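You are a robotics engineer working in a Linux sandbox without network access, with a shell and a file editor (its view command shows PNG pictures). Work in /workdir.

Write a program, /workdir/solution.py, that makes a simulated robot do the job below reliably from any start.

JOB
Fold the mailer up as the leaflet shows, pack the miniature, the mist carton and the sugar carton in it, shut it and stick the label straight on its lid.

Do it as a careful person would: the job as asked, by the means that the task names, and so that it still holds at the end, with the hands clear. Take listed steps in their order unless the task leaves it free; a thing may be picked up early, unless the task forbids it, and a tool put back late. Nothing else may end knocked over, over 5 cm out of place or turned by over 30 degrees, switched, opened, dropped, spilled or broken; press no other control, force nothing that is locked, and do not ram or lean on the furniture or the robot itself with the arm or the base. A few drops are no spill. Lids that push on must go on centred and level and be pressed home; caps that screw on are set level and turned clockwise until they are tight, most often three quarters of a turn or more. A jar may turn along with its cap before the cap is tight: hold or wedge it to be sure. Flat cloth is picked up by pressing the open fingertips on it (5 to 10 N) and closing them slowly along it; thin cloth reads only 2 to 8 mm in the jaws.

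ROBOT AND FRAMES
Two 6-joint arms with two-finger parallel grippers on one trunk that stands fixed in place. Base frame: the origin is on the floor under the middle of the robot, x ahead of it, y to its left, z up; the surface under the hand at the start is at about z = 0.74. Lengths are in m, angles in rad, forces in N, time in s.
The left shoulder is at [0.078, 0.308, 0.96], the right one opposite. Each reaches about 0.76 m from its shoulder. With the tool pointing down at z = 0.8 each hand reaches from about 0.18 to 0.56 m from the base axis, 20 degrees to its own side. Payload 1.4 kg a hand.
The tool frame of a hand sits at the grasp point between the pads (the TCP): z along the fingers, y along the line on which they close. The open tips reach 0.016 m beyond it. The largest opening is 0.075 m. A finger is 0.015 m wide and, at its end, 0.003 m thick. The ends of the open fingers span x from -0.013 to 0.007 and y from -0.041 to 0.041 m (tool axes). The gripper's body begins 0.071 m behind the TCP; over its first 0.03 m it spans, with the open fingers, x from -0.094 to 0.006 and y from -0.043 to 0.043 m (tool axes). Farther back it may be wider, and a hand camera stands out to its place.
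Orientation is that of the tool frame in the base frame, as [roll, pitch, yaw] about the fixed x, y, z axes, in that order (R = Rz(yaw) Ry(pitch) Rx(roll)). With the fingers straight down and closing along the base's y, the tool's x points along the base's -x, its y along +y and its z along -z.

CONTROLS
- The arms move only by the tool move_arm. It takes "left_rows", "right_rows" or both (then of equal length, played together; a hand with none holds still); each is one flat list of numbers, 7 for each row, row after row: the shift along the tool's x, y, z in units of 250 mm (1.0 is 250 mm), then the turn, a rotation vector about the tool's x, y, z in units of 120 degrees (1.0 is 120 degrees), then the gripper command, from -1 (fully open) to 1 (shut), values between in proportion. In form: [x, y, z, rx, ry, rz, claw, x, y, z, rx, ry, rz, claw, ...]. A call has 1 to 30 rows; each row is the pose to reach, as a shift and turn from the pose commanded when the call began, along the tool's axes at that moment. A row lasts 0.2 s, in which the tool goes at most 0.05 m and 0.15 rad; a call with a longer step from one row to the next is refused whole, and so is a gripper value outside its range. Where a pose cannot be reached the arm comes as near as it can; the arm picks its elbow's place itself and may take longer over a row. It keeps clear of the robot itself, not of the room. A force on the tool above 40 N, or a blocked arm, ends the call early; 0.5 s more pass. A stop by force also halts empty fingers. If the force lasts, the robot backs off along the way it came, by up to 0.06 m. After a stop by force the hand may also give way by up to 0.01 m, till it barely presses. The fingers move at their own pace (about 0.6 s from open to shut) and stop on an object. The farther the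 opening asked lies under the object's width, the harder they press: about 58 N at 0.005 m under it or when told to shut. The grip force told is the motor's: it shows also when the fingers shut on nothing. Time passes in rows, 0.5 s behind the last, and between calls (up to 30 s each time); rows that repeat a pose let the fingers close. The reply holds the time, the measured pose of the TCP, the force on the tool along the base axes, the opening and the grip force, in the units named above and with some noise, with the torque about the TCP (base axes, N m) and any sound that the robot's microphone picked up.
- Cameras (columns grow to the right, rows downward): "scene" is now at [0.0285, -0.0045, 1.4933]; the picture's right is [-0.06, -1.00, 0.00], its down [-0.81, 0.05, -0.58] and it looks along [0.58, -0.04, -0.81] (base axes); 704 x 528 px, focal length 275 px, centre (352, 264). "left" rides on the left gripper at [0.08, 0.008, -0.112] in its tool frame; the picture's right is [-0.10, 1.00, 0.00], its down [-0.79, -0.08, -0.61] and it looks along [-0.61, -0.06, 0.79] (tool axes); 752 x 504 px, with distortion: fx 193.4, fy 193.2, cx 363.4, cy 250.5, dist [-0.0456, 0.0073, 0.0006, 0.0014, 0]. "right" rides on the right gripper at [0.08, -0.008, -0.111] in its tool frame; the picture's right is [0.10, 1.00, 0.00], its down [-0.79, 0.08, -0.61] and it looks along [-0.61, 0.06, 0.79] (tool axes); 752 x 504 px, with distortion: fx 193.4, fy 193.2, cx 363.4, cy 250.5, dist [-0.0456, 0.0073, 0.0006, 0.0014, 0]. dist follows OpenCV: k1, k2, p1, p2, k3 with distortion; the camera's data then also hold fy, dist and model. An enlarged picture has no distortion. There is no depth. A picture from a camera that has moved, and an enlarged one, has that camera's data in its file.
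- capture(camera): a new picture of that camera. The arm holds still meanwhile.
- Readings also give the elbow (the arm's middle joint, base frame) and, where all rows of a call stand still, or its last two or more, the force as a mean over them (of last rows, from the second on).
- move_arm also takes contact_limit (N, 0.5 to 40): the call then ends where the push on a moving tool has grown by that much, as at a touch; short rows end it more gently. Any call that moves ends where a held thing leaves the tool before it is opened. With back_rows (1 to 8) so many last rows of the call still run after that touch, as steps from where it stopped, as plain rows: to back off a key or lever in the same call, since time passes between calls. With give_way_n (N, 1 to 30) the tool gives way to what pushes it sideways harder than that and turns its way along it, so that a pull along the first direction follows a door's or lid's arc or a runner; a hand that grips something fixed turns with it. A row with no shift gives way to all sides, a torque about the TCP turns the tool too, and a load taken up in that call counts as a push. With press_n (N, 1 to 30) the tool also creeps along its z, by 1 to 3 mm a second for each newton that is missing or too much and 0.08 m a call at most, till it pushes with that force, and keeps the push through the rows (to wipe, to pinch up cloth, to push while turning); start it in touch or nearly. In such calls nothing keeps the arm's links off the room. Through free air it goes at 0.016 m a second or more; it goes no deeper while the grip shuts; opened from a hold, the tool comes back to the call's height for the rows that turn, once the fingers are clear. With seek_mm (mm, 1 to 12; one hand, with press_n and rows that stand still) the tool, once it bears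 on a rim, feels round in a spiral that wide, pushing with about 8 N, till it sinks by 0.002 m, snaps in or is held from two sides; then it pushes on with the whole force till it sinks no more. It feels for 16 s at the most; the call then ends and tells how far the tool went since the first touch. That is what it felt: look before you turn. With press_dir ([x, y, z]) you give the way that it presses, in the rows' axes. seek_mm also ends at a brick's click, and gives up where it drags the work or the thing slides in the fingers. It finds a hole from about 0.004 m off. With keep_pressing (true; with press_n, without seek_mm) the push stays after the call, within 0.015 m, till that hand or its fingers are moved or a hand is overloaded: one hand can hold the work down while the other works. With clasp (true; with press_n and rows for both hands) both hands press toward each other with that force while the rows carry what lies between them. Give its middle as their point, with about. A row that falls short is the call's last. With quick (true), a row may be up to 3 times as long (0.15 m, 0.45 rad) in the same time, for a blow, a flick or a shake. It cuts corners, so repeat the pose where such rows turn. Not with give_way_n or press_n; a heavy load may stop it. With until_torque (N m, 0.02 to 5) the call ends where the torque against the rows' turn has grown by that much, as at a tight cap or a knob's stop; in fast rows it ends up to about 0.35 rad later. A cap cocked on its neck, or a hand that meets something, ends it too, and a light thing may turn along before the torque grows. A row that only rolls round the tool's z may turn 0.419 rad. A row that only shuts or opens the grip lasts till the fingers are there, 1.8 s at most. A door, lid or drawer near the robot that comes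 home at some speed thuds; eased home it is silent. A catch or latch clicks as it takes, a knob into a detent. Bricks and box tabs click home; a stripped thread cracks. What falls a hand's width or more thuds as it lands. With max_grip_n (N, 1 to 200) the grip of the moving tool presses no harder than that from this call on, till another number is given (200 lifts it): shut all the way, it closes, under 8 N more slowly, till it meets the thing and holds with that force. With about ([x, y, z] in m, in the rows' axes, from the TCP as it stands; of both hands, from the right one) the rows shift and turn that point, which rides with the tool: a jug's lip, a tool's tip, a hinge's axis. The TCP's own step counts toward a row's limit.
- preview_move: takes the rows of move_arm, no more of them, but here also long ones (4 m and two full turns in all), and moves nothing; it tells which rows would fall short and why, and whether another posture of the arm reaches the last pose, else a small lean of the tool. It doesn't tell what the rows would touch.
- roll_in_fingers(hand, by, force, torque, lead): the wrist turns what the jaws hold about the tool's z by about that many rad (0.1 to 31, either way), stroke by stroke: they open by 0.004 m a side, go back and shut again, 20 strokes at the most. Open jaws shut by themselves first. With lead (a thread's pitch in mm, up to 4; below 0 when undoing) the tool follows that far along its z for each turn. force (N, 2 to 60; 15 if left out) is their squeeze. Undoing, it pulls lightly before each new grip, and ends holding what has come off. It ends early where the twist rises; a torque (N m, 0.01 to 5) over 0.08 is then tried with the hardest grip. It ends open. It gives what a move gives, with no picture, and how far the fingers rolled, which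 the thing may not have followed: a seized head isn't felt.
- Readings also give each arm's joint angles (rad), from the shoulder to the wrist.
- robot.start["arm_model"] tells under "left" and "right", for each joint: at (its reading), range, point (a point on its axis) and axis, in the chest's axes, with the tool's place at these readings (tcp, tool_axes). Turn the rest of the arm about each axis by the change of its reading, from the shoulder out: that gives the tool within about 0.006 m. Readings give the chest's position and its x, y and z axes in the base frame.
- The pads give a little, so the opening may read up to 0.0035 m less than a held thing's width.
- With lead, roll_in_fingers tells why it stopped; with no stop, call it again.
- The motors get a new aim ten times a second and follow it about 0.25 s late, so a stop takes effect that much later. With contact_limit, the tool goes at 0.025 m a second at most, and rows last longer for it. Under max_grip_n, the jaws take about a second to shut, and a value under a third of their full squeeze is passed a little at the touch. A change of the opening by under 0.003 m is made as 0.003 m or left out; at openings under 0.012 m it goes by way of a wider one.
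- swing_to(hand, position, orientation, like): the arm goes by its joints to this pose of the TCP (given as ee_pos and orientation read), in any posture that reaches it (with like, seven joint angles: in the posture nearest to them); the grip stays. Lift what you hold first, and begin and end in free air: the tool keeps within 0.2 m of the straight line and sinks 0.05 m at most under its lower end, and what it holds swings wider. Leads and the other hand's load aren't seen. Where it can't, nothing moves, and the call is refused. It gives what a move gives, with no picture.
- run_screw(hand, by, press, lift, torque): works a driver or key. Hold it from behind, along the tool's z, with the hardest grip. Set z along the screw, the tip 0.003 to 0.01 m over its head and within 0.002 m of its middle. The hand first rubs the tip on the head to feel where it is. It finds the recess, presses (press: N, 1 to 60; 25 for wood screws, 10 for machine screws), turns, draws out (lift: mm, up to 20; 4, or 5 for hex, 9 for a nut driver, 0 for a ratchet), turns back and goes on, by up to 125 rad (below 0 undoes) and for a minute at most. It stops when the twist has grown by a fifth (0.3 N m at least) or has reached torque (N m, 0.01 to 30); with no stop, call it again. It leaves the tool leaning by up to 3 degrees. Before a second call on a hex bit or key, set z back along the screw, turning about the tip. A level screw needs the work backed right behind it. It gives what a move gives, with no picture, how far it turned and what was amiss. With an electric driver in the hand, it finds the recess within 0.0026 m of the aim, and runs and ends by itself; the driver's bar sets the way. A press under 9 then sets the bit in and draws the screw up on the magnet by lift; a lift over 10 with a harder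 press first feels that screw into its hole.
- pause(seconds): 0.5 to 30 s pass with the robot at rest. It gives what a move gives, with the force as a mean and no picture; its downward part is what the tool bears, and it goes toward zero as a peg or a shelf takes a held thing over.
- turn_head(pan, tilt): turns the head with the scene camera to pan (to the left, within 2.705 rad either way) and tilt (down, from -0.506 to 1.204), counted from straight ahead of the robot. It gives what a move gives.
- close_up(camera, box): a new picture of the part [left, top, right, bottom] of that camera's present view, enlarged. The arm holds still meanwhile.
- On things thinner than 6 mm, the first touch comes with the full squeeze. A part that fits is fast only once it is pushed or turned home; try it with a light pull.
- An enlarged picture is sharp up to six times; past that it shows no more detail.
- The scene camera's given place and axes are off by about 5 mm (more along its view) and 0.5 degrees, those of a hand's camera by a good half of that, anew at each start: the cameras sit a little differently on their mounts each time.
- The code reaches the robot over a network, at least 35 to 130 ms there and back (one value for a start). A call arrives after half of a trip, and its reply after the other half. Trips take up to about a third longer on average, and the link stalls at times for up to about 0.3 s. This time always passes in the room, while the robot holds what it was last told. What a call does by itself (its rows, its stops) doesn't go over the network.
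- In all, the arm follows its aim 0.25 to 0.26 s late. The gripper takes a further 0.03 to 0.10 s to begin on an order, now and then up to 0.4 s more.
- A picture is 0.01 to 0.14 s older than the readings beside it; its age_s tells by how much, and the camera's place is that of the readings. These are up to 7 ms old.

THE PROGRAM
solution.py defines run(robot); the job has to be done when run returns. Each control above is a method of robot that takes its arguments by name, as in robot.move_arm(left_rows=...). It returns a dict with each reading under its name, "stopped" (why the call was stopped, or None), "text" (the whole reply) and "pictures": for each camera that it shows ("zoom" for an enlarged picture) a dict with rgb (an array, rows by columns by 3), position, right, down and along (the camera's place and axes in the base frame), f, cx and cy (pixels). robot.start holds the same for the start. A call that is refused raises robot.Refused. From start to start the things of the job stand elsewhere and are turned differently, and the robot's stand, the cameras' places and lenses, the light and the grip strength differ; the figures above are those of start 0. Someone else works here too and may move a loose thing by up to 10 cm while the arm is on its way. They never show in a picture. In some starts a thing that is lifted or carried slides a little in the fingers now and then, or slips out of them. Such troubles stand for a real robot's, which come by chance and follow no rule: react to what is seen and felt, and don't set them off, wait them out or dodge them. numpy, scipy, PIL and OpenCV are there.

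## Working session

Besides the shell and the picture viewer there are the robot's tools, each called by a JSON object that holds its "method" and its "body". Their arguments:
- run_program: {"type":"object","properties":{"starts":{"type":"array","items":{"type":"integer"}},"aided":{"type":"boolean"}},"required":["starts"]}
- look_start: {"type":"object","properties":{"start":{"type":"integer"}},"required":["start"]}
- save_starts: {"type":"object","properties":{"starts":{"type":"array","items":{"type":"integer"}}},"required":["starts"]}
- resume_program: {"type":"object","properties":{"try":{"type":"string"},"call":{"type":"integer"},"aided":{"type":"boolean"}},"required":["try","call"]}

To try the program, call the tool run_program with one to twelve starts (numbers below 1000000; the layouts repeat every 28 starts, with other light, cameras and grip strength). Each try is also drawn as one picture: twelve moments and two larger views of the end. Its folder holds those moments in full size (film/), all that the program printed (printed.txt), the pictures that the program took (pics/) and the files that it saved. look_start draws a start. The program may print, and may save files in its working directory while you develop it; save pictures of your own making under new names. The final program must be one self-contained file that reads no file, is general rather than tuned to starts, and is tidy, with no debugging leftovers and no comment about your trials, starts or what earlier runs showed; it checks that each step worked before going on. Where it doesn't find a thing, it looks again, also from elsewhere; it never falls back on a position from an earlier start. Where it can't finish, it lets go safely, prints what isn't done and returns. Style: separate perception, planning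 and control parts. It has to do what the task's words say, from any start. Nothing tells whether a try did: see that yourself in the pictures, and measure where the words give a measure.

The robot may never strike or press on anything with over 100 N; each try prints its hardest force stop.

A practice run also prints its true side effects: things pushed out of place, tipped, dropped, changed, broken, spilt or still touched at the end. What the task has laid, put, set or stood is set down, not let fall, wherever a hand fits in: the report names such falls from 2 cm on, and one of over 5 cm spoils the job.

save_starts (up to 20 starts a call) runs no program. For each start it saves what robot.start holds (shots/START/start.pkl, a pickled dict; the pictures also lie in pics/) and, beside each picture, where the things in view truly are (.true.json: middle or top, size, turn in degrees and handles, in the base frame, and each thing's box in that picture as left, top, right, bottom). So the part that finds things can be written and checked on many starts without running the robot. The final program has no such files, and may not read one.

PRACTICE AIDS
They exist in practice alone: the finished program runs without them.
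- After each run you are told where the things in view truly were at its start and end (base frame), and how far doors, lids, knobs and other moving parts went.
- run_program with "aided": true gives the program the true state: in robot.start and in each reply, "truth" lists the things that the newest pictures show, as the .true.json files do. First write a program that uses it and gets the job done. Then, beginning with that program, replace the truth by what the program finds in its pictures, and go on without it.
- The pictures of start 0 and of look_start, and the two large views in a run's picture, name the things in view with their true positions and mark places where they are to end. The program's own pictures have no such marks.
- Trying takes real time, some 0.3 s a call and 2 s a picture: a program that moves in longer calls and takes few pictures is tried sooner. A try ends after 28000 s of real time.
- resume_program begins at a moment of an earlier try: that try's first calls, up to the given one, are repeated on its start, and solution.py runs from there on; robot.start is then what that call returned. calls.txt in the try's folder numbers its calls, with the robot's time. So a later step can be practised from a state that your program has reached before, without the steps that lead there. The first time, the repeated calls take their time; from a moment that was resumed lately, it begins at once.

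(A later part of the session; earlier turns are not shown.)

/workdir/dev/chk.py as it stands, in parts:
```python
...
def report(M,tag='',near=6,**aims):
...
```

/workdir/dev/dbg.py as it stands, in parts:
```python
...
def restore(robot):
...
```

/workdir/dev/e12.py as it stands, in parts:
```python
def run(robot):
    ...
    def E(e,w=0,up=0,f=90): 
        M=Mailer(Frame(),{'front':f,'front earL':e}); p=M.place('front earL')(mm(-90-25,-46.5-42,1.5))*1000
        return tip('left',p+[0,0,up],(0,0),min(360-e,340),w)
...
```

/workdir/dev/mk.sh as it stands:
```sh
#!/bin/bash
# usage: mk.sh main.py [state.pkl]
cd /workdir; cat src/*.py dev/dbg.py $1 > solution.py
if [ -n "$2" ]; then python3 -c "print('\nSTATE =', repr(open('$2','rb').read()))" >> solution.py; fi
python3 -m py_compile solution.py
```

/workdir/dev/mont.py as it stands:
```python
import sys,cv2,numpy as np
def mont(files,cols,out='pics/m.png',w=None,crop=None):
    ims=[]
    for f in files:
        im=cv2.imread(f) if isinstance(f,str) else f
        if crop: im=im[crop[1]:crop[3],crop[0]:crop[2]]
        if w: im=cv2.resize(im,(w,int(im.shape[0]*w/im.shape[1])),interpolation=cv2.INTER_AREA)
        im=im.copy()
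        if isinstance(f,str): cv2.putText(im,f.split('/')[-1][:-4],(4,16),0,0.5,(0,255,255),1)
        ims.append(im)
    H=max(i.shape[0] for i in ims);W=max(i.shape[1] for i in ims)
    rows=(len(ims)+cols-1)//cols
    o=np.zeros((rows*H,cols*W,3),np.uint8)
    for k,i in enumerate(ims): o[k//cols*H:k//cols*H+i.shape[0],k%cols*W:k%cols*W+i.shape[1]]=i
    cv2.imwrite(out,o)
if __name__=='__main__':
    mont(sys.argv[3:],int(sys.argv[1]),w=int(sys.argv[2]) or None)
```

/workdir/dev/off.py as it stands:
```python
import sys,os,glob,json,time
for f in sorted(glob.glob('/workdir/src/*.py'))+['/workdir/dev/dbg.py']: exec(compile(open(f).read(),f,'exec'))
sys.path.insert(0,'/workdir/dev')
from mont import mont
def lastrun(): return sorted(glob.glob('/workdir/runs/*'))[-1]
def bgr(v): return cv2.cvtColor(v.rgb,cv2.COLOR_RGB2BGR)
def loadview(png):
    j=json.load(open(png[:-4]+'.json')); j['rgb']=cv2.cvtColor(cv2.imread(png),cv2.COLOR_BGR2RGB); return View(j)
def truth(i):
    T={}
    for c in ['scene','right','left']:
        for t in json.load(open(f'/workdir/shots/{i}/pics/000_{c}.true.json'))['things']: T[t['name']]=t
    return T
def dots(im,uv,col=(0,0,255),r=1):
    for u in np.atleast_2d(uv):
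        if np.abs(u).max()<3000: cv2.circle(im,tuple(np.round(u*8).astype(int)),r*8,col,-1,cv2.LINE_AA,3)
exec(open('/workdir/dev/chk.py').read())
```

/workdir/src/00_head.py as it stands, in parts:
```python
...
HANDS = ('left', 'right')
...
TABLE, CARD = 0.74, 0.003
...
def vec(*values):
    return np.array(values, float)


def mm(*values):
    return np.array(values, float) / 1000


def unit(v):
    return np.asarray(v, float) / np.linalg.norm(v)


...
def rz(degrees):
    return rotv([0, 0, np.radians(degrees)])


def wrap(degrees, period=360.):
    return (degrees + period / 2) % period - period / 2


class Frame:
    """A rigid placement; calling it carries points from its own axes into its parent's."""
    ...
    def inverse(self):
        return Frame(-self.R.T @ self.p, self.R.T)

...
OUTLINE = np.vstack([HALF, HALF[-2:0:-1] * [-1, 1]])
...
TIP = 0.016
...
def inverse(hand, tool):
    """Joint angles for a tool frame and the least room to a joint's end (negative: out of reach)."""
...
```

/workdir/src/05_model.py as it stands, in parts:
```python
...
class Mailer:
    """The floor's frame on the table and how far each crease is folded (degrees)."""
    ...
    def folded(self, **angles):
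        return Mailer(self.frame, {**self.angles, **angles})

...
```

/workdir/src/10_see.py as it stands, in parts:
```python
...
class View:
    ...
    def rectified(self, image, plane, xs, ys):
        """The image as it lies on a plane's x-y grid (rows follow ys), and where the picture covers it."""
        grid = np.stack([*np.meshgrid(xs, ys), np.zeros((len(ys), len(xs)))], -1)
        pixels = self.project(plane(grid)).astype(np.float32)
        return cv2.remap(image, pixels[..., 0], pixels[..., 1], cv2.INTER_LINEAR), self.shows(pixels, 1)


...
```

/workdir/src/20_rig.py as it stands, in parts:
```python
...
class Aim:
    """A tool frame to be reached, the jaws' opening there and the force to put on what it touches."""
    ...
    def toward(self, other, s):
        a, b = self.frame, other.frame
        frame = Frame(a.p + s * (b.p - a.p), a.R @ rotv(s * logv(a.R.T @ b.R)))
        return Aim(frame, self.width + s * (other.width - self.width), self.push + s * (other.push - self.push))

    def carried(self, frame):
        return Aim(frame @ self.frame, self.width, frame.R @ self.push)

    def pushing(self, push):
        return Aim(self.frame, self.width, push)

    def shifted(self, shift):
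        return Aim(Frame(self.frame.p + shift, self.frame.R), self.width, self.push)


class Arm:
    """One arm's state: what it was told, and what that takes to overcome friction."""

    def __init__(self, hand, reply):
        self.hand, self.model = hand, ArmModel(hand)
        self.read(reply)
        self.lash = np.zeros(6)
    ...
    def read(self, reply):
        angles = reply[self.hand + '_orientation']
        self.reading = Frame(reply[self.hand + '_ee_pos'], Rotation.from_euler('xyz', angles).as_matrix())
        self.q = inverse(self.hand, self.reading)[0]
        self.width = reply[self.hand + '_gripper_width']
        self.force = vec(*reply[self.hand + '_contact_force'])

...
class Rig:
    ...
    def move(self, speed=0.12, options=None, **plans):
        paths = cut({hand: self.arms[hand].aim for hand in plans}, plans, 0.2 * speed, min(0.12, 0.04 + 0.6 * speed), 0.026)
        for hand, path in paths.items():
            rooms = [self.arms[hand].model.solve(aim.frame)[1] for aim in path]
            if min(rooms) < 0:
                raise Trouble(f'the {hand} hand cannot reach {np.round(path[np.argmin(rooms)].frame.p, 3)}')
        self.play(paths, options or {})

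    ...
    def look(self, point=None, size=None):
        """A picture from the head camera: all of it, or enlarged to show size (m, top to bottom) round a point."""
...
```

View /workdir/pics/m.png

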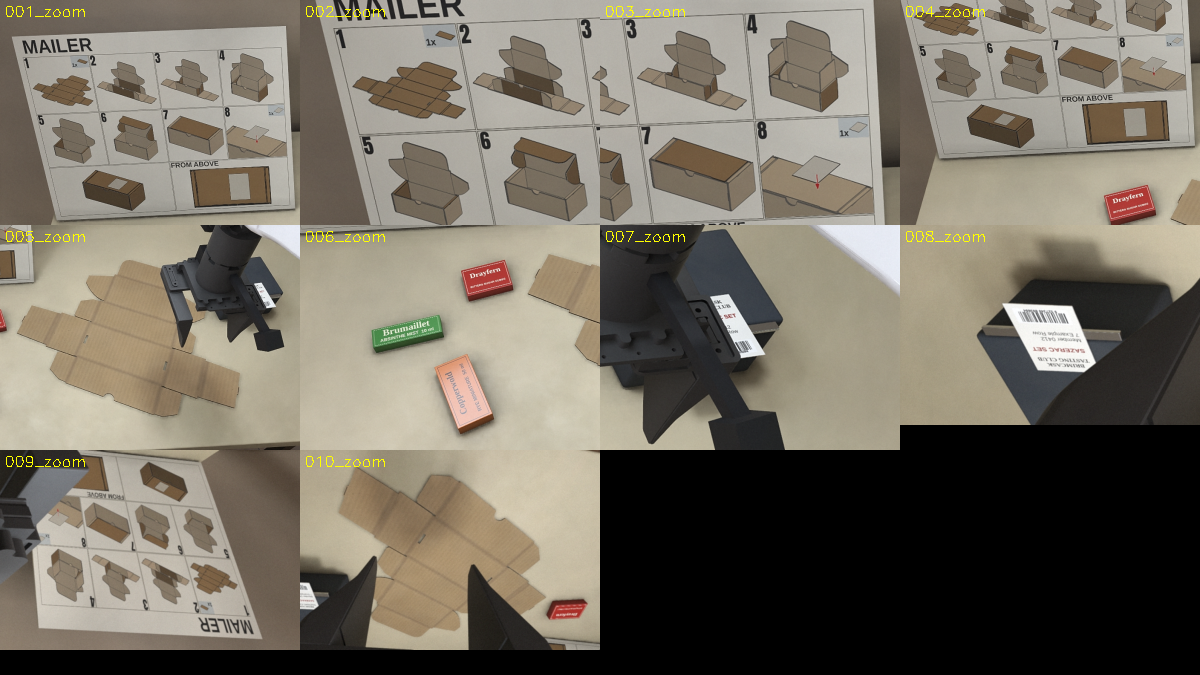

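```bash
cd /workdir && cat > /tmp/t1.py <<'E'
exec(open('/workdir/dev/off.py').read())
ims=[]
for i in range(20):
    v=loadview(f'shots/{i}/pics/000_scene.png'); T=truth(i)
    c=0.004; ys=np.arange(0.05,0.9,c)[::-1]; xs=np.arange(-0.75,0.75,c)
    im,_=v.rectified(bgr(v),Frame([0,0,TABLE],rz(-90)),xs,ys)
    def px(p): p=np.atleast_2d(p); return np.round(np.c_[(-p[:,1]+0.75)/c,(ys[0]-p[:,0])/c]).astype(np.int32)
    for n,col in (('label feeder',(255,0,0)),('label',(255,255,0)),('miniature',(0,120,255)),('mist carton',(0,255,0)),('sugar carton',(0,0,255))):
        if n in T:
            t=T[n]; F=Frame(t['centre'],rz(t['yaw'])); cv2.polylines(im,[px(F(np.array([(1,1,0),(1,-1,0),(-1,-1,0),(-1,1,0)])*np.array(t['size'])/2))],True,col,1)
    m=T['mailer']; cv2.polylines(im,[px(Frame(m['centre'],rz(m['yaw']))(np.c_[OUTLINE,np.zeros(len(OUTLINE))]))],True,(0,255,255),1)
    cv2.polylines(im,[px(Frame([.42,0,0],rz(-90))(np.c_[OUTLINE,np.zeros(len(OUTLINE))]))],True,(255,0,255),1)
    cv2.putText(im,str(i),(4,16),0,0.6,(255,255,255),2); ims.append(im)
    f=T.get('label feeder',{})
    print(i,m['centre'][:2],m['yaw'],'| feeder',f.get('centre',[0,0])[:2],f.get('yaw'))
mont(ims,4)
E
python3 /tmp/t1.py
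```

```text
0 [0.472, -0.188] -115.0 | feeder [0, 0] None
1 [0.46, 0.029] -130.0 | feeder [0, 0] None
2 [0.399, -0.023] -119.0 | feeder [0, 0] None
3 [0.383, -0.1] -86.0 | feeder [0, 0] None
4 [0.42, -0.05] -95.0 | feeder [0, 0] None
5 [0.425, -0.045] -96.0 | feeder [0.456, -0.38] -101.0
6 [0.391, 0.004] -79.0 | feeder [0, 0] None
7 [0.372, -0.094] -81.0 | feeder [0.462, -0.379] -61.0
8 [0.329, -0.158] -113.0 | feeder [0, 0] None
9 [0.407, -0.098] -96.0 | feeder [0, 0] None
10 [0.439, -0.134] -78.0 | feeder [0, 0] None
11 [0.357, -0.059] 57.0 | feeder [0, 0] None
12 [0.431, -0.013] -156.0 | feeder [0, 0] None
13 [0.528, -0.081] 136.0 | feeder [0, 0] None
14 [0.388, -0.042] -101.0 | feeder [0, 0] None
15 [0.467, -0.038] -80.0 | feeder [0.434, -0.382] -93.0
16 [0.246, -0.065] -89.0 | feeder [0, 0] None
17 [0.29, -0.065] -95.0 | feeder [0, 0] None
18 [0.381, -0.032] -90.0 | feeder [0, 0] None
19 [0.452, -0.044] -133.0 | feeder [0.485, -0.481] -76.0
```

View /workdir/pics/m.png

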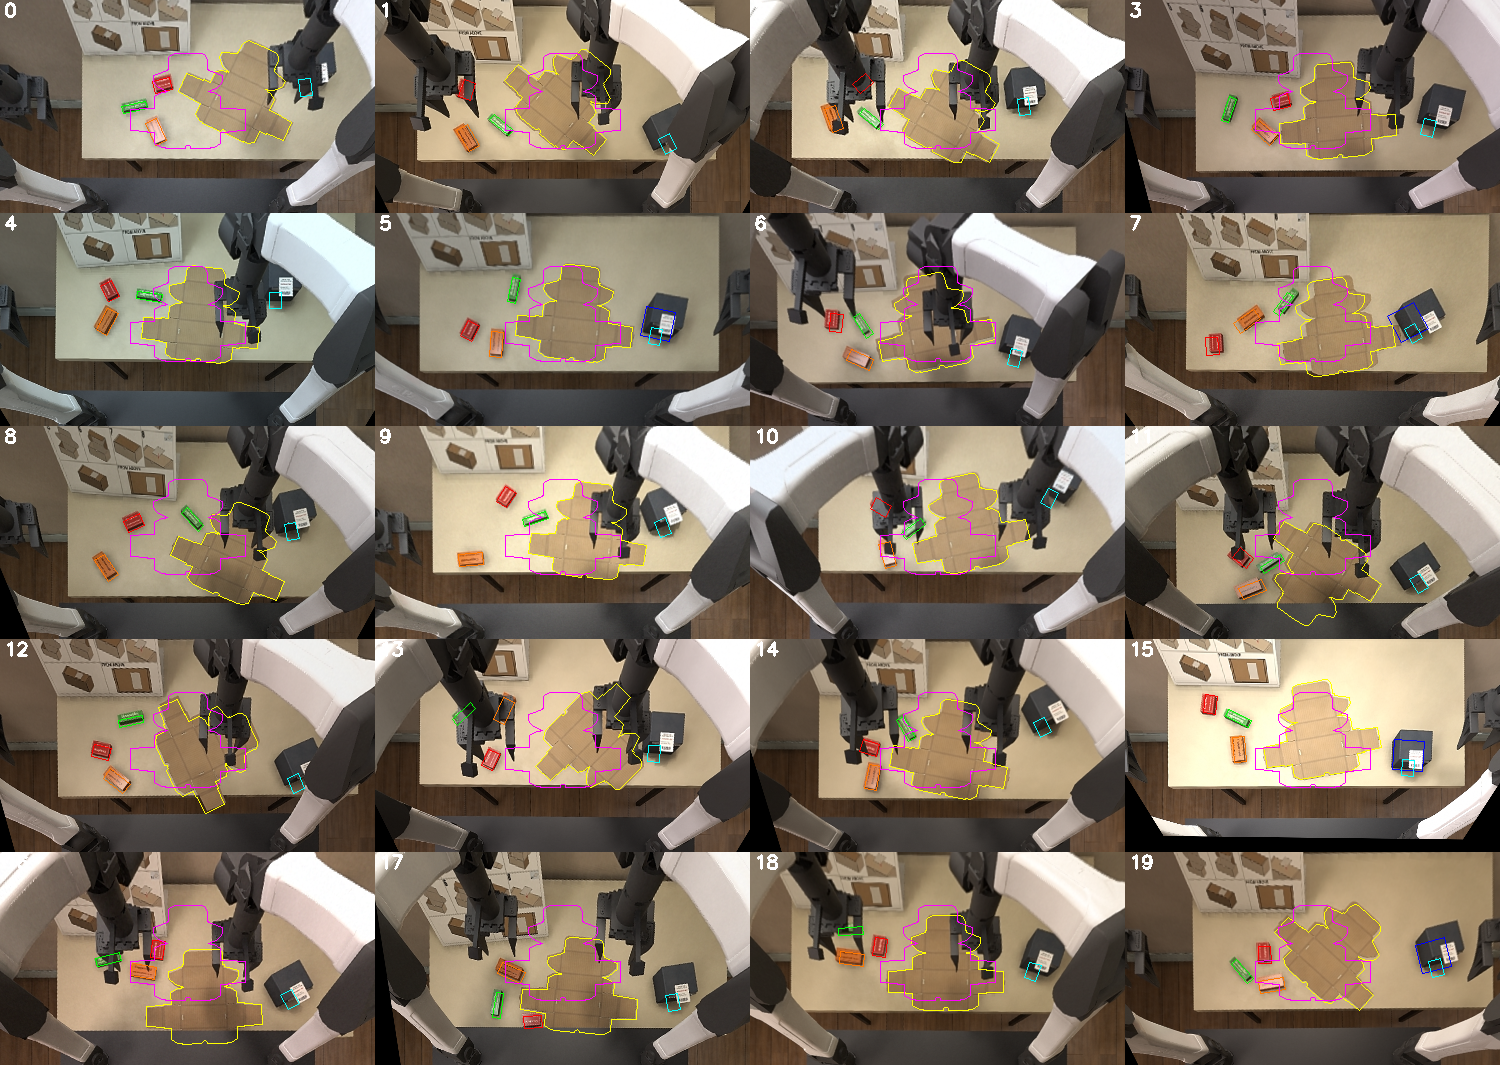

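```bash
cd /workdir && cut -c1-170 runs/030_start5/printed.txt; echo; cut -c1-170 runs/032_start5/printed.txt; echo; cut -c1-170 runs/027_start5/printed.txt | head -14
```

```text
wall l(-66,-122,1.4 L 2.1,2.7,-2.0 w0) fw=8 lfe=17 rbe=1 |box -2,1,1 -1 t0
35 l(-67,-112,18.9 L 2.6,6.9,0.6 w0) fw=23 lfe=17 rbe=1 |box -1,2,1 -1 t0
50 l(-60,-92,41.7 L 4.6,9.3,-3.7 w0) fw=46 lfe=17 rbe=1 |box 2,9,1 1 t0
65 l(-58,-52,62.1 L 0.1,1.5,-1.3 w0) fw=85 lfe=17 rbe=1 |box 2,9,1 1 t0
80 l(-58,-63,59.7 L 2.4,4.3,-6.3 w0) fw=76 lfe=17 rbe=1 |box 2,9,1 1 t0
95 l(-60,-41,56.9 L -0.9,0.9,-4.3 w0) fw=98 lfe=17 rbe=1 |box 2,9,1 1 t0
110 l(-62,-40,53.0 L 1.1,3.5,-6.4 w0) fw=101 lfe=16 rbe=1 |box 2,9,1 1 t0
kept 142
125 l(-71,-29,27.9 L 2.2,4.7,-5.6 w0) fw=118 lfe=3 lwt=1 rbe=1 |box 3,10,1 1 t0
140 l(-62,-16,34.2 L -0.1,5.1,-1.1 w0) fw=130 lwt=1 rbe=1 |box 3,10,1 1 t0
155 l(-62,-8,27.4 L 5.4,10.8,-7.4 w0) fw=142 lfe=-15 lwt=1 rbe=1 rfe=-14 |box 3,10,1 1 t0
170 l(-60,-6,23.7 L 8.8,11.6,-10.9 w0) fw=147 lfe=-24 lwt=1 rbe=1 rfe=-28 |box 4,11,1 -0 t0
178 l(-55,-4,23.3 L 9.2,11.4,-12.8 w0) fw=148 lfe=-28 lwt=1 rbe=1 rfe=-32 |box 4,11,1 -0 t0
free l(-65,-76,47.6 L 3.8,2.2,-2.9 w0) fw=86 lfe=-1 lwt=1 rbe=1 rfe=-14 |box 4,11,1 -0 t0
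kept 170

free fw=86 lfe=-1 lwt=1 rbe=1 |box 0,-0,1 -0 t0
grip l(-115,-43,41.6 L -0.8,0.2,0.9 w3) fw=90 lfe=22 lwt=1 rbe=1 rfe=-14 row=1 |box 0,-3,2 2 t0
60 l(-103,-27,41.5 L -0.0,0.1,-1.2 w3) fw=91 lfe=61 lwt=1 rbe=1 rfe=-14 row=1 |box 0,-3,2 2 t0 [-0.02, -0.04, 0.05]
100 l(-85,-24,41.8 L -0.4,-0.1,-0.2 w3) fw=90 lfe=101 lwt=1 rbe=1 rfe=-14 row=1 |box 0,-3,2 2 t0 [-0.04, -0.03, 0.03]
140 l(-69,-32,42.6 L -0.1,0.3,1.4 w3) fw=90 lfe=141 lwt=1 rbe=1 rfe=-14 row=1 |box 0,-3,1 2 t0 [0.18, -0.02, 0.11]
160 l(-65,-37,42.7 L 0.0,0.4,1.3 w3) fw=88 lfe=156 lwt=1 rbe=1 rfe=-14 |box -1,-1,1 1 t0 [0.05, 0.0, 0.39]
free fw=87 lfe=91 lwt=1 rbe=1 rfe=-14 |box -1,-1,1 1 t0
kept 200
held r(48,-47,36.8 L -0.1,-0.1,-0.3 w2) fw=90 lfe=91 lwt=1 rbe=1 rfe=-14 |box -1,-0,2 -0 t0
kept 209
raised r(47,-46,74.1 L 0.5,-0.6,4.3 w2) fw=82 lfe=91 lwt=1 rbe=1 rfe=-14 |box -1,-0,34 -0 t7
under l(-217,-23,7.8 L 1.8,0.5,-0.5 w0) fw=82 lfe=91 lwt=1 rbe=1 rfe=-14 |box 0,-0,34 -0 t7
down l(-212,-25,28.3 L 0.9,-0.2,0.4 w0) r(48,-48,35.2 L -0.3,0.1,-12.8 w2) fw=90 lfe=91 liw=6 low=12 lwt=7 rbe=1 rfe=-14 |box 0,-1,2 -0 t0
kept 220

touch l(-132,-75,0.4 L 4.8,-0.3,-1.5 w41)
6 l(-132,-75,4.1 L 4.4,0.1,2.6 w41) lfe=4 |box 0,0,1 -0 t0
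12 l(-131,-75,10.3 L 4.5,0.1,1.4 w41) lfe=12 |box 0,0,1 -0 t0
18 l(-130,-75,14.3 L 4.2,-0.1,1.0 w41) lfe=18 |box 0,0,1 -0 t0
24 l(-129,-75,16.5 L 4.0,-0.2,2.0 w41) lfe=22 |box 0,0,1 -0 t0
30 l(-127,-75,21.0 L 4.0,-0.1,1.2 w41) lfe=28 |box 0,0,1 -0 t0
36 l(-126,-75,23.9 L 3.8,-0.2,1.5 w41) lfe=33 |box 0,0,1 -0 t0
42 l(-123,-75,27.8 L 3.5,-0.3,0.7 w41) lfe=40 |box 0,0,1 -0 t0
free lfe=16 |box 0,0,1 -0 t0
under l(-123,-80,1.4 L 4.1,1.0,-2.6 w30) lfe=16 |box 0,0,1 -0 t0
kept 82
turned l(-100,-86,14.3 L 6.3,4.9,-8.1 w3) fw=14 lfe=28 |box 1,2,1 3 t0
wall l(-79,-84,16.1 L 20.7,11.8,-16.7 w2) fw=16 lfe=29 |box 10,14,1 9 t0
wall l(-59,-79,16.5 L 26.0,14.0,-21.0 w2) fw=15 lfe=30 |box 19,26,1 14 t0
```

```bash
cd /workdir
cat > src/25_poses.py <<'E'


# ----------------------------------------------------------------------------------------------
# Planning: poses. All are written for the right hand in the mailer's frame (mm, degrees); the
# left hand takes their mirror image.
# ----------------------------------------------------------------------------------------------

OUT, BACK, UP = np.eye(3)


def sin(degrees):
    return np.sin(np.radians(degrees))


def cos(degrees):
    return np.cos(np.radians(degrees))


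def steps(first, last, step):
    """Values from behind first up to last, about step apart."""
    return np.linspace(first, last, int(np.ceil(abs(last - first) / step)) + 1)[1:]


def pose(at, lean=(0, 0), camera=90, width=0., push=(0, 0, 0), finger=None):
    """Fingertips at a place, pointing down with a lean (inward, backward).

    camera: where the hand's camera stands, from outward (0) over the front (90) to inward (180).
    finger: if given, the place is that of the fingertip which lies this way."""
    z = unit([-np.tan(np.radians(lean[0])), np.tan(np.radians(lean[1])), -1])
    y = unit(np.cross(z, [cos(camera), -sin(camera), 0]))
    R = np.array([np.cross(y, z), y, z]).T
    aside = 0 if finger is None else np.sign(y @ finger) * (width / 2 + 1.5) / 1000
    return Aim(Frame(mm(*at) - R @ vec(0, aside, TIP), R), width / 1000, push)


def on(panel, point, **angles):
    """Where a point of the flat blank gets to when creases are folded."""
    return Mailer(Frame(), angles).place(panel)(mm(*point)) * 1000


def turning(panel, first, last):
    """What carries a thing along with a wall from one angle to another."""
    return Mailer(Frame(), {panel: last}).place(panel) @ Mailer(Frame(), {panel: first}).place(panel).inverse()


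class Sweep:
    """One open finger that takes a flat panel by its edge and swings it over its crease."""

    def __init__(self, crease, way, length, torque, lean, camera, width):
        self.crease, self.way, self.length, self.torque = vec(*crease, 1.5), way, length, torque
        self.lean, self.camera, self.width = lean, camera, width
        self.tilt = abs(vec(*lean, 0) @ way)

    def at(self, angle, overlap, squeeze=0., press=1., clear=0., up=0.):
        """The fingertip overlaps the edge, squeezes toward the crease (N) and pushes press times what the crease takes."""
        along, across = self.way * cos(angle) + UP * sin(angle), UP * cos(angle) - self.way * sin(angle)
        if angle + self.tilt < 90:
            shaft, face = self.way * sin(self.tilt) + UP * cos(self.tilt), self.way * cos(self.tilt) - UP * sin(self.tilt)
            lever, place = self.length, self.length * along - 1.5 * across - overlap * shaft + 1.5 * face
        else:
            lever, place = self.length - overlap, (self.length - overlap) * along - 3 * across
        push = press * self.torque / lever * across - squeeze * along
        return pose(self.crease + place + clear * self.way + up * UP, self.lean, self.camera, self.width, push, self.way)


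FRONT_EAR = Sweep((90, -76), OUT, 42, 50, (8, 0), 90, 40)
BACK_EAR = Sweep((90, 76), OUT, 42, 50, (8, 0), 90, 40)
FRONT_WALL = Sweep((45, -46.5), -BACK, 66.5, 170, (25, 30), 0, 30)


def under_front_ear(x=120, z=0.5, width=30):
    return pose((x, -80, z), (55, 0), 90, width, finger=-UP)


def on_front_ear(angle, width=0, up=0, wall=90):
    return pose(on('front earR', (115, -88.5, 1.5), front=wall, **{'front earR': angle}) + up * UP, (0, 0), min(180 - angle, 160), width)


def on_front_wall(z=42, width=0, down=0, y=-46.5):
    return pose((60, y, z), (25, 0), 0, width, -down * UP)


def on_back_ear(wall, width=0, up=0, push=(0, 0, 0)):
    lean = min(5 + wall, 52)
    grip = on('back earR', (121, 86.5, 1.5), back=wall, **{'back earR': 90})
    return pose(grip + 13 * vec(0, sin(lean), -cos(lean)) + up * UP, (0, lean), 90, width, push)
E
python3 - <<'E'
import re
s=open('/workdir/src/20_rig.py').read()
s=s.replace('''    def shifted(self, shift):
        return Aim(Frame(self.frame.p + shift, self.frame.R), self.width, self.push)
''','''    def shifted(self, shift):
        return Aim(Frame(self.frame.p + shift, self.frame.R), self.width, self.push)

    def opened(self, width):
        return Aim(self.frame, width / 1000, self.push)

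    def mirrored(self):
        flip = vec(-1, 1, 1)
        return Aim(Frame(flip * self.frame.p, flip[:, None] * self.frame.R * vec(1, -1, 1)), self.width, flip * self.push)
''')
open('/workdir/src/20_rig.py','w').write(s)
E
cat > src/28_hand.py <<'E'


class Hand:
    """One hand at work on the mailer: takes the right hand's poses in the mailer's frame."""

    def __init__(self, job, name):
        self.job, self.name, self.rig, self.arm = job, name, job.rig, job.rig.arms[name]
        self.side = name[0].upper()

    @property
    def other(self):
        return self.job.hands[HANDS[self.name == 'left']]

    def placed(self, aim, frame=None):
        return (aim.mirrored() if self.name == 'left' else aim).carried(frame or self.job.box.frame)

    def local(self, aim):
        aim = aim.carried(self.job.box.frame.inverse())
        return aim.mirrored() if self.name == 'left' else aim

    @property
    def aim(self):
        return self.local(self.arm.aim)

    def go(self, *aims, speed=0.12, **options):
        self.rig.move(speed, options, **{self.name: [self.placed(aim) for aim in aims]})

    def settle(self):
        self.rig.settle(self.name)

    def rise(self, height, width=None):
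        """Take the push off and go straight up till the fingertips are that high."""
        aim = self.aim.pushing((0, 0, 0))
        aim = aim if width is None else aim.opened(width)
        self.go(aim, speed=0.06)
        self.go(aim.shifted(UP * max(0, height / 1000 - aim.frame(vec(0, 0, TIP))[2])))

    def press(self, place, lean, force, height=110):
        """Hold the blank down with the shut fingertips."""
        self.rise(height)
        self.go(pose((*place, height), lean), pose((*place, 15), lean), speed=0.18)
        self.go(pose((*place, 3), lean), pose((*place, 3), lean, push=-force * UP), speed=0.04)
E
cat > src/40_fold.py <<'E'


def lift_edge(hand, panel, top):
    """Raise a flat panel by the friction of a fingertip on its edge."""
    hand.rise(100)
    hand.go(panel.at(0, -0.5, press=0, clear=6, up=100), panel.at(0, -0.5, press=0, clear=6, up=10), speed=0.18)
    hand.settle()
    hand.go(panel.at(0, -0.5, press=0, clear=6), speed=0.03)
    hand.go(*(panel.at(0, -0.5, squeeze, 0) for squeeze in (0, 1, 5)), speed=0.02)
    hand.go(*(panel.at(angle, -0.5, 5) for angle in steps(0, top, 3)), speed=0.03)


def fold_back_ear(hand):
    lift_edge(hand, BACK_EAR, 36)
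    hand.job.note('lifted', hand)
    hand.go(*(BACK_EAR.at(a, np.interp(a, (36, 80), (0, 12)), np.interp(a, (36, 80), (5, 0))) for a in steps(36, 90, 5)), speed=0.04)
    hand.job.note('90', hand)
    hand.go(*(BACK_EAR.at(a, 12) for a in steps(90, 168, 8)), speed=0.05)
    hand.job.note('168', hand)
    hand.rig.robot.pause(seconds=3)
    hand.go(*(BACK_EAR.at(a, 12, press=0) for a in steps(168, 80, 12)), speed=0.08)
    hand.rise(100)
    hand.job.note('free', hand)


def fold_front_wall(hand):
    lift_edge(hand, FRONT_EAR, 42)
    hand.job.note('lifted', hand)
    hand.go(FRONT_EAR.at(42, 0, press=0), FRONT_EAR.at(27, 0, press=0), FRONT_EAR.at(17, 0, press=0, clear=15), speed=0.04)
    hand.job.note('ear set', hand)
    hand.go(under_front_ear(150, 50), under_front_ear(150, 8))
    hand.go(under_front_ear(142, 2), under_front_ear(120, 2), speed=0.04)
    hand.job.note('under', hand)
    clamp = pose(on('front earR', (108, -80, 1.5), **{'front earR': 35}), (55, 0))
    hand.go(clamp.opened(12), clamp, clamp, speed=0.05)
    hand.job.note('clamp', hand)
    hand.go(*(clamp.carried(turning('front', 0, a)) for a in steps(0, 33, 6)), speed=0.05)
    hand.job.note('33', hand)
    hand.rig.robot.pause(seconds=3)
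    loose = clamp.carried(turning('front', 0, 15)).opened(30)
    hand.go(clamp.carried(turning('front', 0, 15)), loose, loose.shifted(mm(45, 0, 35)), speed=0.08)
    hand.job.note('wall set', hand)
    hand.go(FRONT_WALL.at(14, 10, press=0, clear=18, up=60), FRONT_WALL.at(14, 10, press=0, clear=18))
    hand.settle()
    hand.go(FRONT_WALL.at(14, 10, press=0), FRONT_WALL.at(14, 10, 3), speed=0.04)
    hand.job.note('touch', hand)
    last = 14
    for end in (40, 70, 100, 125, 145, 155):
        hand.go(*(FRONT_WALL.at(a, np.interp(a, (14, 60), (10, 14)), np.interp(a, (14, 60), (3, 0)), np.interp(a, (125, 155), (1, 5)))
                  for a in steps(last, end, 6)), speed=0.05)
        last = end
        hand.job.note(end, hand)
    hand.rig.robot.pause(seconds=8)
    hand.go(FRONT_WALL.at(145, 14), *(FRONT_WALL.at(a, 14, press=0) for a in steps(145, 76, 12)), speed=0.08)
    hand.go(hand.aim.shifted(mm(0, -25, 45)))
    hand.job.note('free', hand)


def fold_front_ear(hand):
    hand.rise(110)
    hand.go(on_front_ear(0, 44, 70, 85), on_front_ear(0, 44, 0, 85))
    hand.go(on_front_ear(0, 10, 0, 87), on_front_ear(20), speed=0.06)
    hand.job.note('grip', hand)
    hand.go(*(on_front_ear(a) for a in steps(20, 162, 10)), speed=0.1)
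    hand.job.note('162', hand)
    hand.rig.robot.pause(seconds=8)
    hand.go(*(on_front_ear(a) for a in steps(162, 90, 15)), on_front_ear(90, 25), on_front_ear(90, 25, 70))
    hand.job.note('free', hand)


def grip_front_wall(hand):
    hand.rise(110)
    hand.go(on_front_wall(110, 44, y=-50), on_front_wall(width=44, y=-50))
    hand.go(on_front_wall(width=10), on_front_wall(), on_front_wall(), on_front_wall(down=12), speed=0.05)


def raise_back_wall(hand):
    hand.rise(110)
    hand.go(on_back_ear(0, 30, 80), on_back_ear(0, 30))
    hand.go(on_back_ear(0, 10), on_back_ear(0), on_back_ear(0), speed=0.05)
    hand.job.note('grip', hand)
    hand.go(*(on_back_ear(a) for a in steps(0, 47, 6)), speed=0.06)
    hand.job.note('47', hand)
    last = 47
    for end in (62, 77, 92):
        hand.go(*(on_back_ear(a, push=4 * vec(0, -sin(a + 38), cos(a + 38)) - 2 * UP) for a in steps(last, end, 5)), speed=0.04, max_grip_n=9)
        last = end
        hand.job.note(end, hand)
    hand.go(on_back_ear(92, push=-12 * UP), speed=0.04)
    hand.job.note('down', hand)
    hand.go(hand.aim, hand.aim, max_grip_n=200)
    hand.job.note('firm', hand)
E
cat >> dev/dbg.py <<'E'


class Dev:
    """Job stand-in that takes the mailer from the truth."""
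    def __init__(s, robot):
        s.rig, s.st = restore(robot); B = s.st['blank']; s.C = s.st.get('C') or B @ s.true().inverse()
        s.box = Mailer(B); s.hands = {h: Hand(s, h) for h in HANDS}; s.L, s.R = s.hands['left'], s.hands['right']
    def true(s):
        m = s.rig.robot.truth['mailer']; return Frame([*m['centre'][:2], TABLE], rz(m['yaw']))
    def S(s, at=(0, 40, 40), size=0.5):
        B = s.box.frame; s.rig.look(B(mm(*at)), size); T = s.rig.robot.truth; m = T['mailer']; c = (B.inverse() @ s.C)(m['centre']) * 1000
        short = {''.join(w[0] for w in k.split()): t for k, t in T.items() if 'now' in t}
        return ' '.join(f"{k}={t['now']:.0f}" for k, t in sorted(short.items()) if abs(t['now']) > 1.5) + f" |box {c[0]:.0f},{c[1]:.0f},{c[2]:.0f} {wrap(m['yaw'] - B.yaw):.0f} t{m['tilt']}"
    def now(s, hand):
        a = hand.arm; r = lambda v: ','.join(f'{x:.0f}' for x in v); t = vec(0, 0, TIP)
        now = hand.local(Aim(a.tool, a.width, a.load))
        return f"{hand.side}({r(now.frame(t) * 1000)} e {r((now.frame(t) - hand.aim.frame(t)) * 1000)} L {r(now.push)} w{a.width * 1000:.0f})"
    def note(s, tag, *hands, **k):
        print(f'#{s.rig.robot.n}', tag, *(s.now(h) for h in hands), s.S(**k))
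    def observe(s):
        s.S(); s.box = Mailer(s.C @ s.true())
    def keep(s, **k): keep(s.rig, blank=s.box.frame, C=s.C, **k)
E
cat >> dev/chk.py <<'E'
def Bx(x,y=0,yaw=-90): return Frame([x,y,TABLE],rz(yaw))
def rep(B,ang_,tag,near=5,**k): report(Mailer(B,ang_),tag,near=near,**{h:(a.mirrored() if h=='left' else a).carried(B) for h,a in k.items()})
E
cat > /tmp/t.py <<'E'
exec(open('/workdir/dev/off.py').read())
B=Bx(0.425,-0.045,-96)
H=pose((45,20,3),(22,0),push=-20*UP)
for a in (0,90,168): rep(B,{'back earL':a},f'bear {a}',left=BACK_EAR.at(a,0 if a==0 else 12,5*(a==0)),right=H)
rep(B,{},'fear',left=FRONT_EAR.at(0,0,5),right=H)
for a in (14,70,125,155): rep(B,{'back earL':90,'front':a},f'wall {a}',left=FRONT_WALL.at(a,12,3*(a<20),np.interp(a, (125, 155), (1, 5))),right=H)
H=pose((140,0,3),(5,0),push=-15*UP)
for a in (0,90,162): rep(B,{'back earL':90,'front':90,'front earL':a},f'fe {a}',left=on_front_ear(a,44*(a==0)),right=H)
A={'back earL':90,'front':86,'front earL':90}
H=pose((25,5,3),(15,0),push=-20*UP)
for a in (0,90,168): rep(B,{**A,'back earR':a},f'bear {a}',right=BACK_EAR.at(a,0 if a==0 else 12,5*(a==0)),left=H)
A={'back earL':90,'front':90,'front earL':90,'back earR':90,'front earR':90}
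for a in (0,47,70,92): rep(B,{**A,'back':a},f'back {a}',right=on_back_ear(a),left=on_front_wall(down=12))
E
python3 /tmp/t.py
```

```text
bear 0 | l room -0.17(J4) tbl 15 | r room 0.99 tbl 16 | gap 120 cmd 116
bear 90 | l room -0.56(J4) tbl 47 back earL:4 | r room 0.99 tbl 16 | gap 78 cmd 97
bear 168 | l room -0.80(J4) tbl 26 | r room 0.99 tbl 16 | gap 47 cmd 82
fear | l room 0.93 tbl 15 | r room 0.99 tbl 16 | gap 120 cmd 127
wall 14 | l room 0.69 tbl 14 front:-0 | r room 0.99 tbl 16 | gap 52 cmd 71
wall 70 | l room 0.84 tbl 61 front:2 | r room 0.99 tbl 16 | gap 55 cmd 78
wall 125 | l room 1.02 tbl 57 | r room 0.99 tbl 16 | gap 45 cmd 77
wall 155 | l room 1.02 tbl 37 | r room 0.99 tbl 16 front:-1 | gap 37 cmd 77
fe 0 | l room 0.45 tbl 60 | r room 0.89 tbl 19 | gap 132 cmd 144
fe 90 | l room 0.51 tbl 60 front earL:-1 | r room 0.89 tbl 19 | gap 125 cmd 136
fe 162 | l room 0.53 tbl 60 front:-1 front earL:-1 | r room 0.89 tbl 19 | gap 69 cmd 68
bear 0 | r room 0.65 tbl 15 | l room 0.66 tbl 17 | gap 88 cmd 69
bear 90 | r room 0.52 tbl 47 back earR:4 | l room 0.66 tbl 17 | gap 47 cmd 43
bear 168 | r room 0.51 tbl 26 | l room 0.66 tbl 17 | gap 15 cmd 21
back 0 | r room 0.58 tbl 35 back earR:-1 | l room 1.00 tbl 54 front:-1 | gap 65 cmd 85
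back 47 | r room 0.79 tbl 33 back earR:-1 | l room 1.00 tbl 54 front:-1 | gap 50 cmd 64
back 70 | r room 0.72 tbl 31 back earR:-1 | l room 1.00 tbl 54 front:-1 | gap 48 cmd 63
back 92 | r room 0.66 tbl 22 front earR:-1 back earR:-1 | l room 1.00 tbl 54 front:-1 | gap 48 cmd 63
```

```bash
cd /workdir && python3 - <<'E'
s=open('src/25_poses.py').read()
s=s.replace('''            lever, place = self.length - overlap, (self.length - overlap) * along - 3 * across
        push = press * self.torque / lever * across - squeeze * along
        return pose(self.crease + place + clear * self.way + up * UP, self.lean, self.camera, self.width, push, self.way)''','''            lever, place = self.length - overlap, (self.length - overlap) * along - 3 * across
        push = press * self.torque / lever * across - squeeze * along
        lean = max(self.lean[0], np.interp(angle, (100, 160), (0, 25))), self.lean[1]
        return pose(self.crease + place + clear * self.way + up * UP, lean, self.camera, self.width, push, self.way)''')
s=s.replace("(121, 86.5, 1.5)","(121, 88.5, 1.5)")
open('src/25_poses.py','w').write(s)
E
cat > src/35_slide.py <<'E'


def slide(hand, target, place=(20, 0), camera=90, force=8.):
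    """Press the open fingertips on the floor and drag the blank to another place."""
    start = hand.job.box.frame
    touch = pose((*place, 3), (0, 0), camera, 70)
    hand.rise(110)
    hand.go(touch.shifted(0.11 * UP), touch.shifted(0.015 * UP), speed=0.18)
    hand.go(touch, touch.pushing(-force * UP), speed=0.04)
    first, last = (hand.placed(touch, frame) for frame in (start, target))
    way = last.frame.p - first.frame.p
    drag = 0.35 * force * way / max(np.linalg.norm(way), 0.01) - force * UP
    hand.rig.move(0.07, **{hand.name: [first.toward(last, 0.05).pushing(drag), last.pushing(drag)]})
    hand.job.box = Mailer(target, hand.job.box.angles)
    hand.rise(110)
E
cat > dev/f1.py <<'E'

def run(robot):
    j = Dev(robot); L, R = j.L, j.R
    slide(R, Frame([0.40, 0.0, TABLE], rz(-90))); j.note('slid', R); j.observe()
    R.press((35, 0), (20, 0), 20); j.keep()
    fold_back_ear(L); j.observe()
    R.press((45, 20), (22, 0), 20); j.keep()
    fold_front_wall(L); j.observe(); j.keep()
E
dev/mk.sh dev/f1.py runs/006_start5/state36.pkl
```

```text
(no output)
```

{"method": "resume_program", "body": {"try": "006_start5", "call": 36, "aided": true}}

```text
start 5: the program ran to its end; ended at 175 s after 132 calls; force stops 0; side effects: gs box is still touched; picture: runs/039_start5/film.png
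truly, at the start (base frame, m): mailer middle [0.425, -0.045, 0.741], turned -96.0 degrees; miniature middle [0.374, 0.265, 0.75], turned -5.0 degrees; mailer inside top [0.429, -0.046, 0.743], turned -96.0 degrees; mist carton middle [0.59, 0.196, 0.748], turned -11.0 degrees; sugar carton middle [0.428, 0.373, 0.748], turned 153.0 degrees; label middle [0.407, -0.37, 0.815], turned -101.0 degrees; label feeder middle [0.456, -0.38, 0.777], turned -101.0 degrees; mailer right inner wall middle [0.405, -0.244, 0.741], turned to -0.0 degrees (shut 90.0, open 0.0); mailer right wall top middle [0.409, -0.208, 0.741], turned to -0.0 degrees (shut 90.0, open 0.0); mailer right front ear middle [0.336, -0.147, 0.741], turned to -0.0 degrees (shut 90.0, open 0.0); mailer right outer wall middle [0.412, -0.172, 0.741], turned to -0.0 degrees (shut 90.0, open 0.0); mailer right back ear middle [0.492, -0.163, 0.741], turned to 0.0 degrees (shut 90.0, open 0.0)
truly, at the end (base frame, m): mailer middle [0.415, -0.016, 0.741], turned -97.0 degrees; miniature middle [0.374, 0.265, 0.75], turned -5.0 degrees; mailer inside top [0.419, -0.016, 0.743], turned -97.0 degrees; mist carton middle [0.59, 0.196, 0.748], turned -11.0 degrees; sugar carton middle [0.428, 0.373, 0.748], turned 153.0 degrees; label middle [0.407, -0.37, 0.815], turned -101.0 degrees; mailer right outer wall middle [0.399, -0.142, 0.742], turned to 0.0 degrees (shut 90.0, open 0.0); mailer right back ear middle [0.479, -0.135, 0.742], turned to 1.4 degrees (shut 90.0, open 0.0); mailer back wall middle [0.495, -0.026, 0.742], turned to 0.0 degrees (shut 90.0, open 0.0); mailer front wall middle [0.367, -0.009, 0.775], turned to 86.4 degrees (shut 90.0, open 0.0); mailer right front ear middle [0.349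, -0.118, 0.773], turned to -11.6 degrees (shut 90.0, open 0.0); mailer left front ear middle [0.378, 0.1, 0.773], turned to -7.4 degrees (shut 90.0, open 0.0); mailer right wall top middle [0.395, -0.178, 0.742], turned to -0.0 degrees (shut 90.0, open 0.0); mailer right inner wall middle [0.39, -0.214, 0.742], turned to -0.0 degrees (shut 90.0, open 0.0); mailer right lid wing middle [0.558, -0.141, 0.742], turned to 1.3 degrees (shut 90.0, open 0.0); mailer lid middle [0.572, -0.035, 0.742], turned to -0.0 degrees (shut 90.0, open 0.0)
truly, parts that move: mailer right inner wall turns from 90 (shut) to 0 (open) degrees: -0 at the start, -0 to -0 on the way, -0 at the end; mailer right wall top turns from 90 (shut) to 0 (open) degrees: -0 at the start, -0 to -0 on the way, -0 at the end; mailer right front ear turns from 90 (shut) to 0 (open) degrees: -0 at the start, -25.1 to -0 on the way, -11.6 at the end; mailer right outer wall turns from 90 (shut) to 0 (open) degrees: -0 at the start, -0 to 1.4 on the way, 0 at the end; mailer right back ear turns from 90 (shut) to 0 (open) degrees: 0 at the start, 0 to 1.4 on the way, 1.4 at the end; mailer left outer wall turns from 90 (shut) to 0 (open) degrees: -0 at the start, -5.1 to -0 on the way, -0 at the end; mailer left front ear turns from 90 (shut) to 0 (open) degrees: -0 at the start, -25.3 to 34.4 on the way, -7.4 at the end; mailer left wall top turns from 90 (shut) to 0 (open) degrees: -0 at the start, -0.1 to 3.8 on the way, 0.9 at the end
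#51 slid R(20,-2,111 e 0,-2,1 L 1,0,5 w72)  |box 22,12,2 -5 t0
kept 61
#77 lifted L(101,76,30 e -4,-0,2 L -4,-0,0 w40) lbe=38 |box 0,0,1 -0 t0
#80 90 L(76,77,45 e 4,1,11 L -3,-0,-3 w39) lbe=78 |box 0,0,1 -0 t0
#83 168 L(40,73,18 e -2,-3,-2 L -1,0,-1 w39) lbe=171 |box 0,0,1 -0 t0
#91 free L(83,79,100 e 6,3,-0 L 0,-1,0 w39) lbe=98 |box 0,0,1 -0 t0
kept 101
#117 lifted L(87,-75,32 e -15,1,1 L -1,0,2 w39) lfe=12 |box 0,0,1 -0 t0
#120 ear set L(127,-79,14 e 1,-3,-1 L -0,0,-2 w39) lfe=12 |box 0,0,1 -0 t0
#125 under L(112,-82,15 e 2,-2,-0 L -3,0,-2 w29) lfe=14 |box 0,0,1 -0 t0
#128 clamp L(109,-83,15 e 4,-3,3 L -7,1,-5 w2) lfe=34 |box 0,0,1 -0 t0
#131 33 L(109,-69,36 e 5,-0,7 L -2,1,-1 w2) fw=32 lfe=34 low=-3 |box -0,1,3 -1 t1
#135 wall set L(150,-74,55 e 0,2,0 L 2,-0,1 w30) fw=15 lfe=17 |box -0,1,1 -1 t0
#142 touch L(44,-89,17 e -1,5,2 L -1,4,-1 w30) fw=14 lfe=17 |box -0,1,1 -1 t0
#145 40 L(43,-79,39 e -2,1,-1 L 0,2,1 w30) fw=35 lfe=17 |box -0,1,1 -1 t0
#148 70 L(44,-55,58 e -1,-2,-0 L -0,4,0 w30) fw=61 lfe=17 |box -0,2,1 -1 t0
#151 100 L(43,-31,60 e -2,-4,-2 L -1,8,-6 w30) fw=88 lbe=98 lfe=17 |box -0,3,1 -1 t0
#154 125 L(42,-9,58 e -3,-5,4 L -3,10,-11 w30) fw=114 lbe=98 lfe=16 low=-5 lwt=4 |box -0,3,4 -1 t1
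#157 145 L(44,7,41 e -1,-2,-1 L -1,10,-14 w30) fw=140 lbe=98 lfe=-8 rfe=-8 |box -0,4,1 -2 t0
#160 155 L(43,9,35 e -2,-5,0 L -2,12,-21 w30) fw=146 lbe=98 lfe=-24 rfe=-24 |box -0,4,1 -2 t0
#166 free L(47,-73,105 e 2,-0,-0 L 2,-4,5 w30) fw=86 lfe=-7 rfe=-12 |box -0,4,1 -2 t0
kept 168
```

```bash
cd /workdir && ls runs | tail -3 && ls runs/039_start5 && cat > dev/f2.py <<'E'

def run(robot):
    j = Dev(robot); L, R = j.L, j.R
    L.rise(110)
    R.press((140, 0), (5, 0), 15)
    fold_front_ear(L); j.observe(); j.keep()
    R.rise(110); R.go(pose((200, 0, 140), (20, 0)))
    L.press((35, 0), (20, 0), 20)
    fold_back_ear(R); j.observe(); j.keep()
    L.press((140, 0), (5, 0), 15)
    fold_front_ear(R); j.observe(); j.keep()
    R.go(pose((160, 0, 140), (20, 0)))
    grip_front_wall(L); j.observe(); j.note('held', L); j.keep()
    raise_back_wall(R); j.keep()
E
dev/mk.sh dev/f2.py runs/039_start5/state168.pkl
```

```text
037_start5
038_start5
039_start5
calls.txt
film
film.png
pics
printed.txt
solution.py
state101.pkl
state168.pkl
state61.pkl
```

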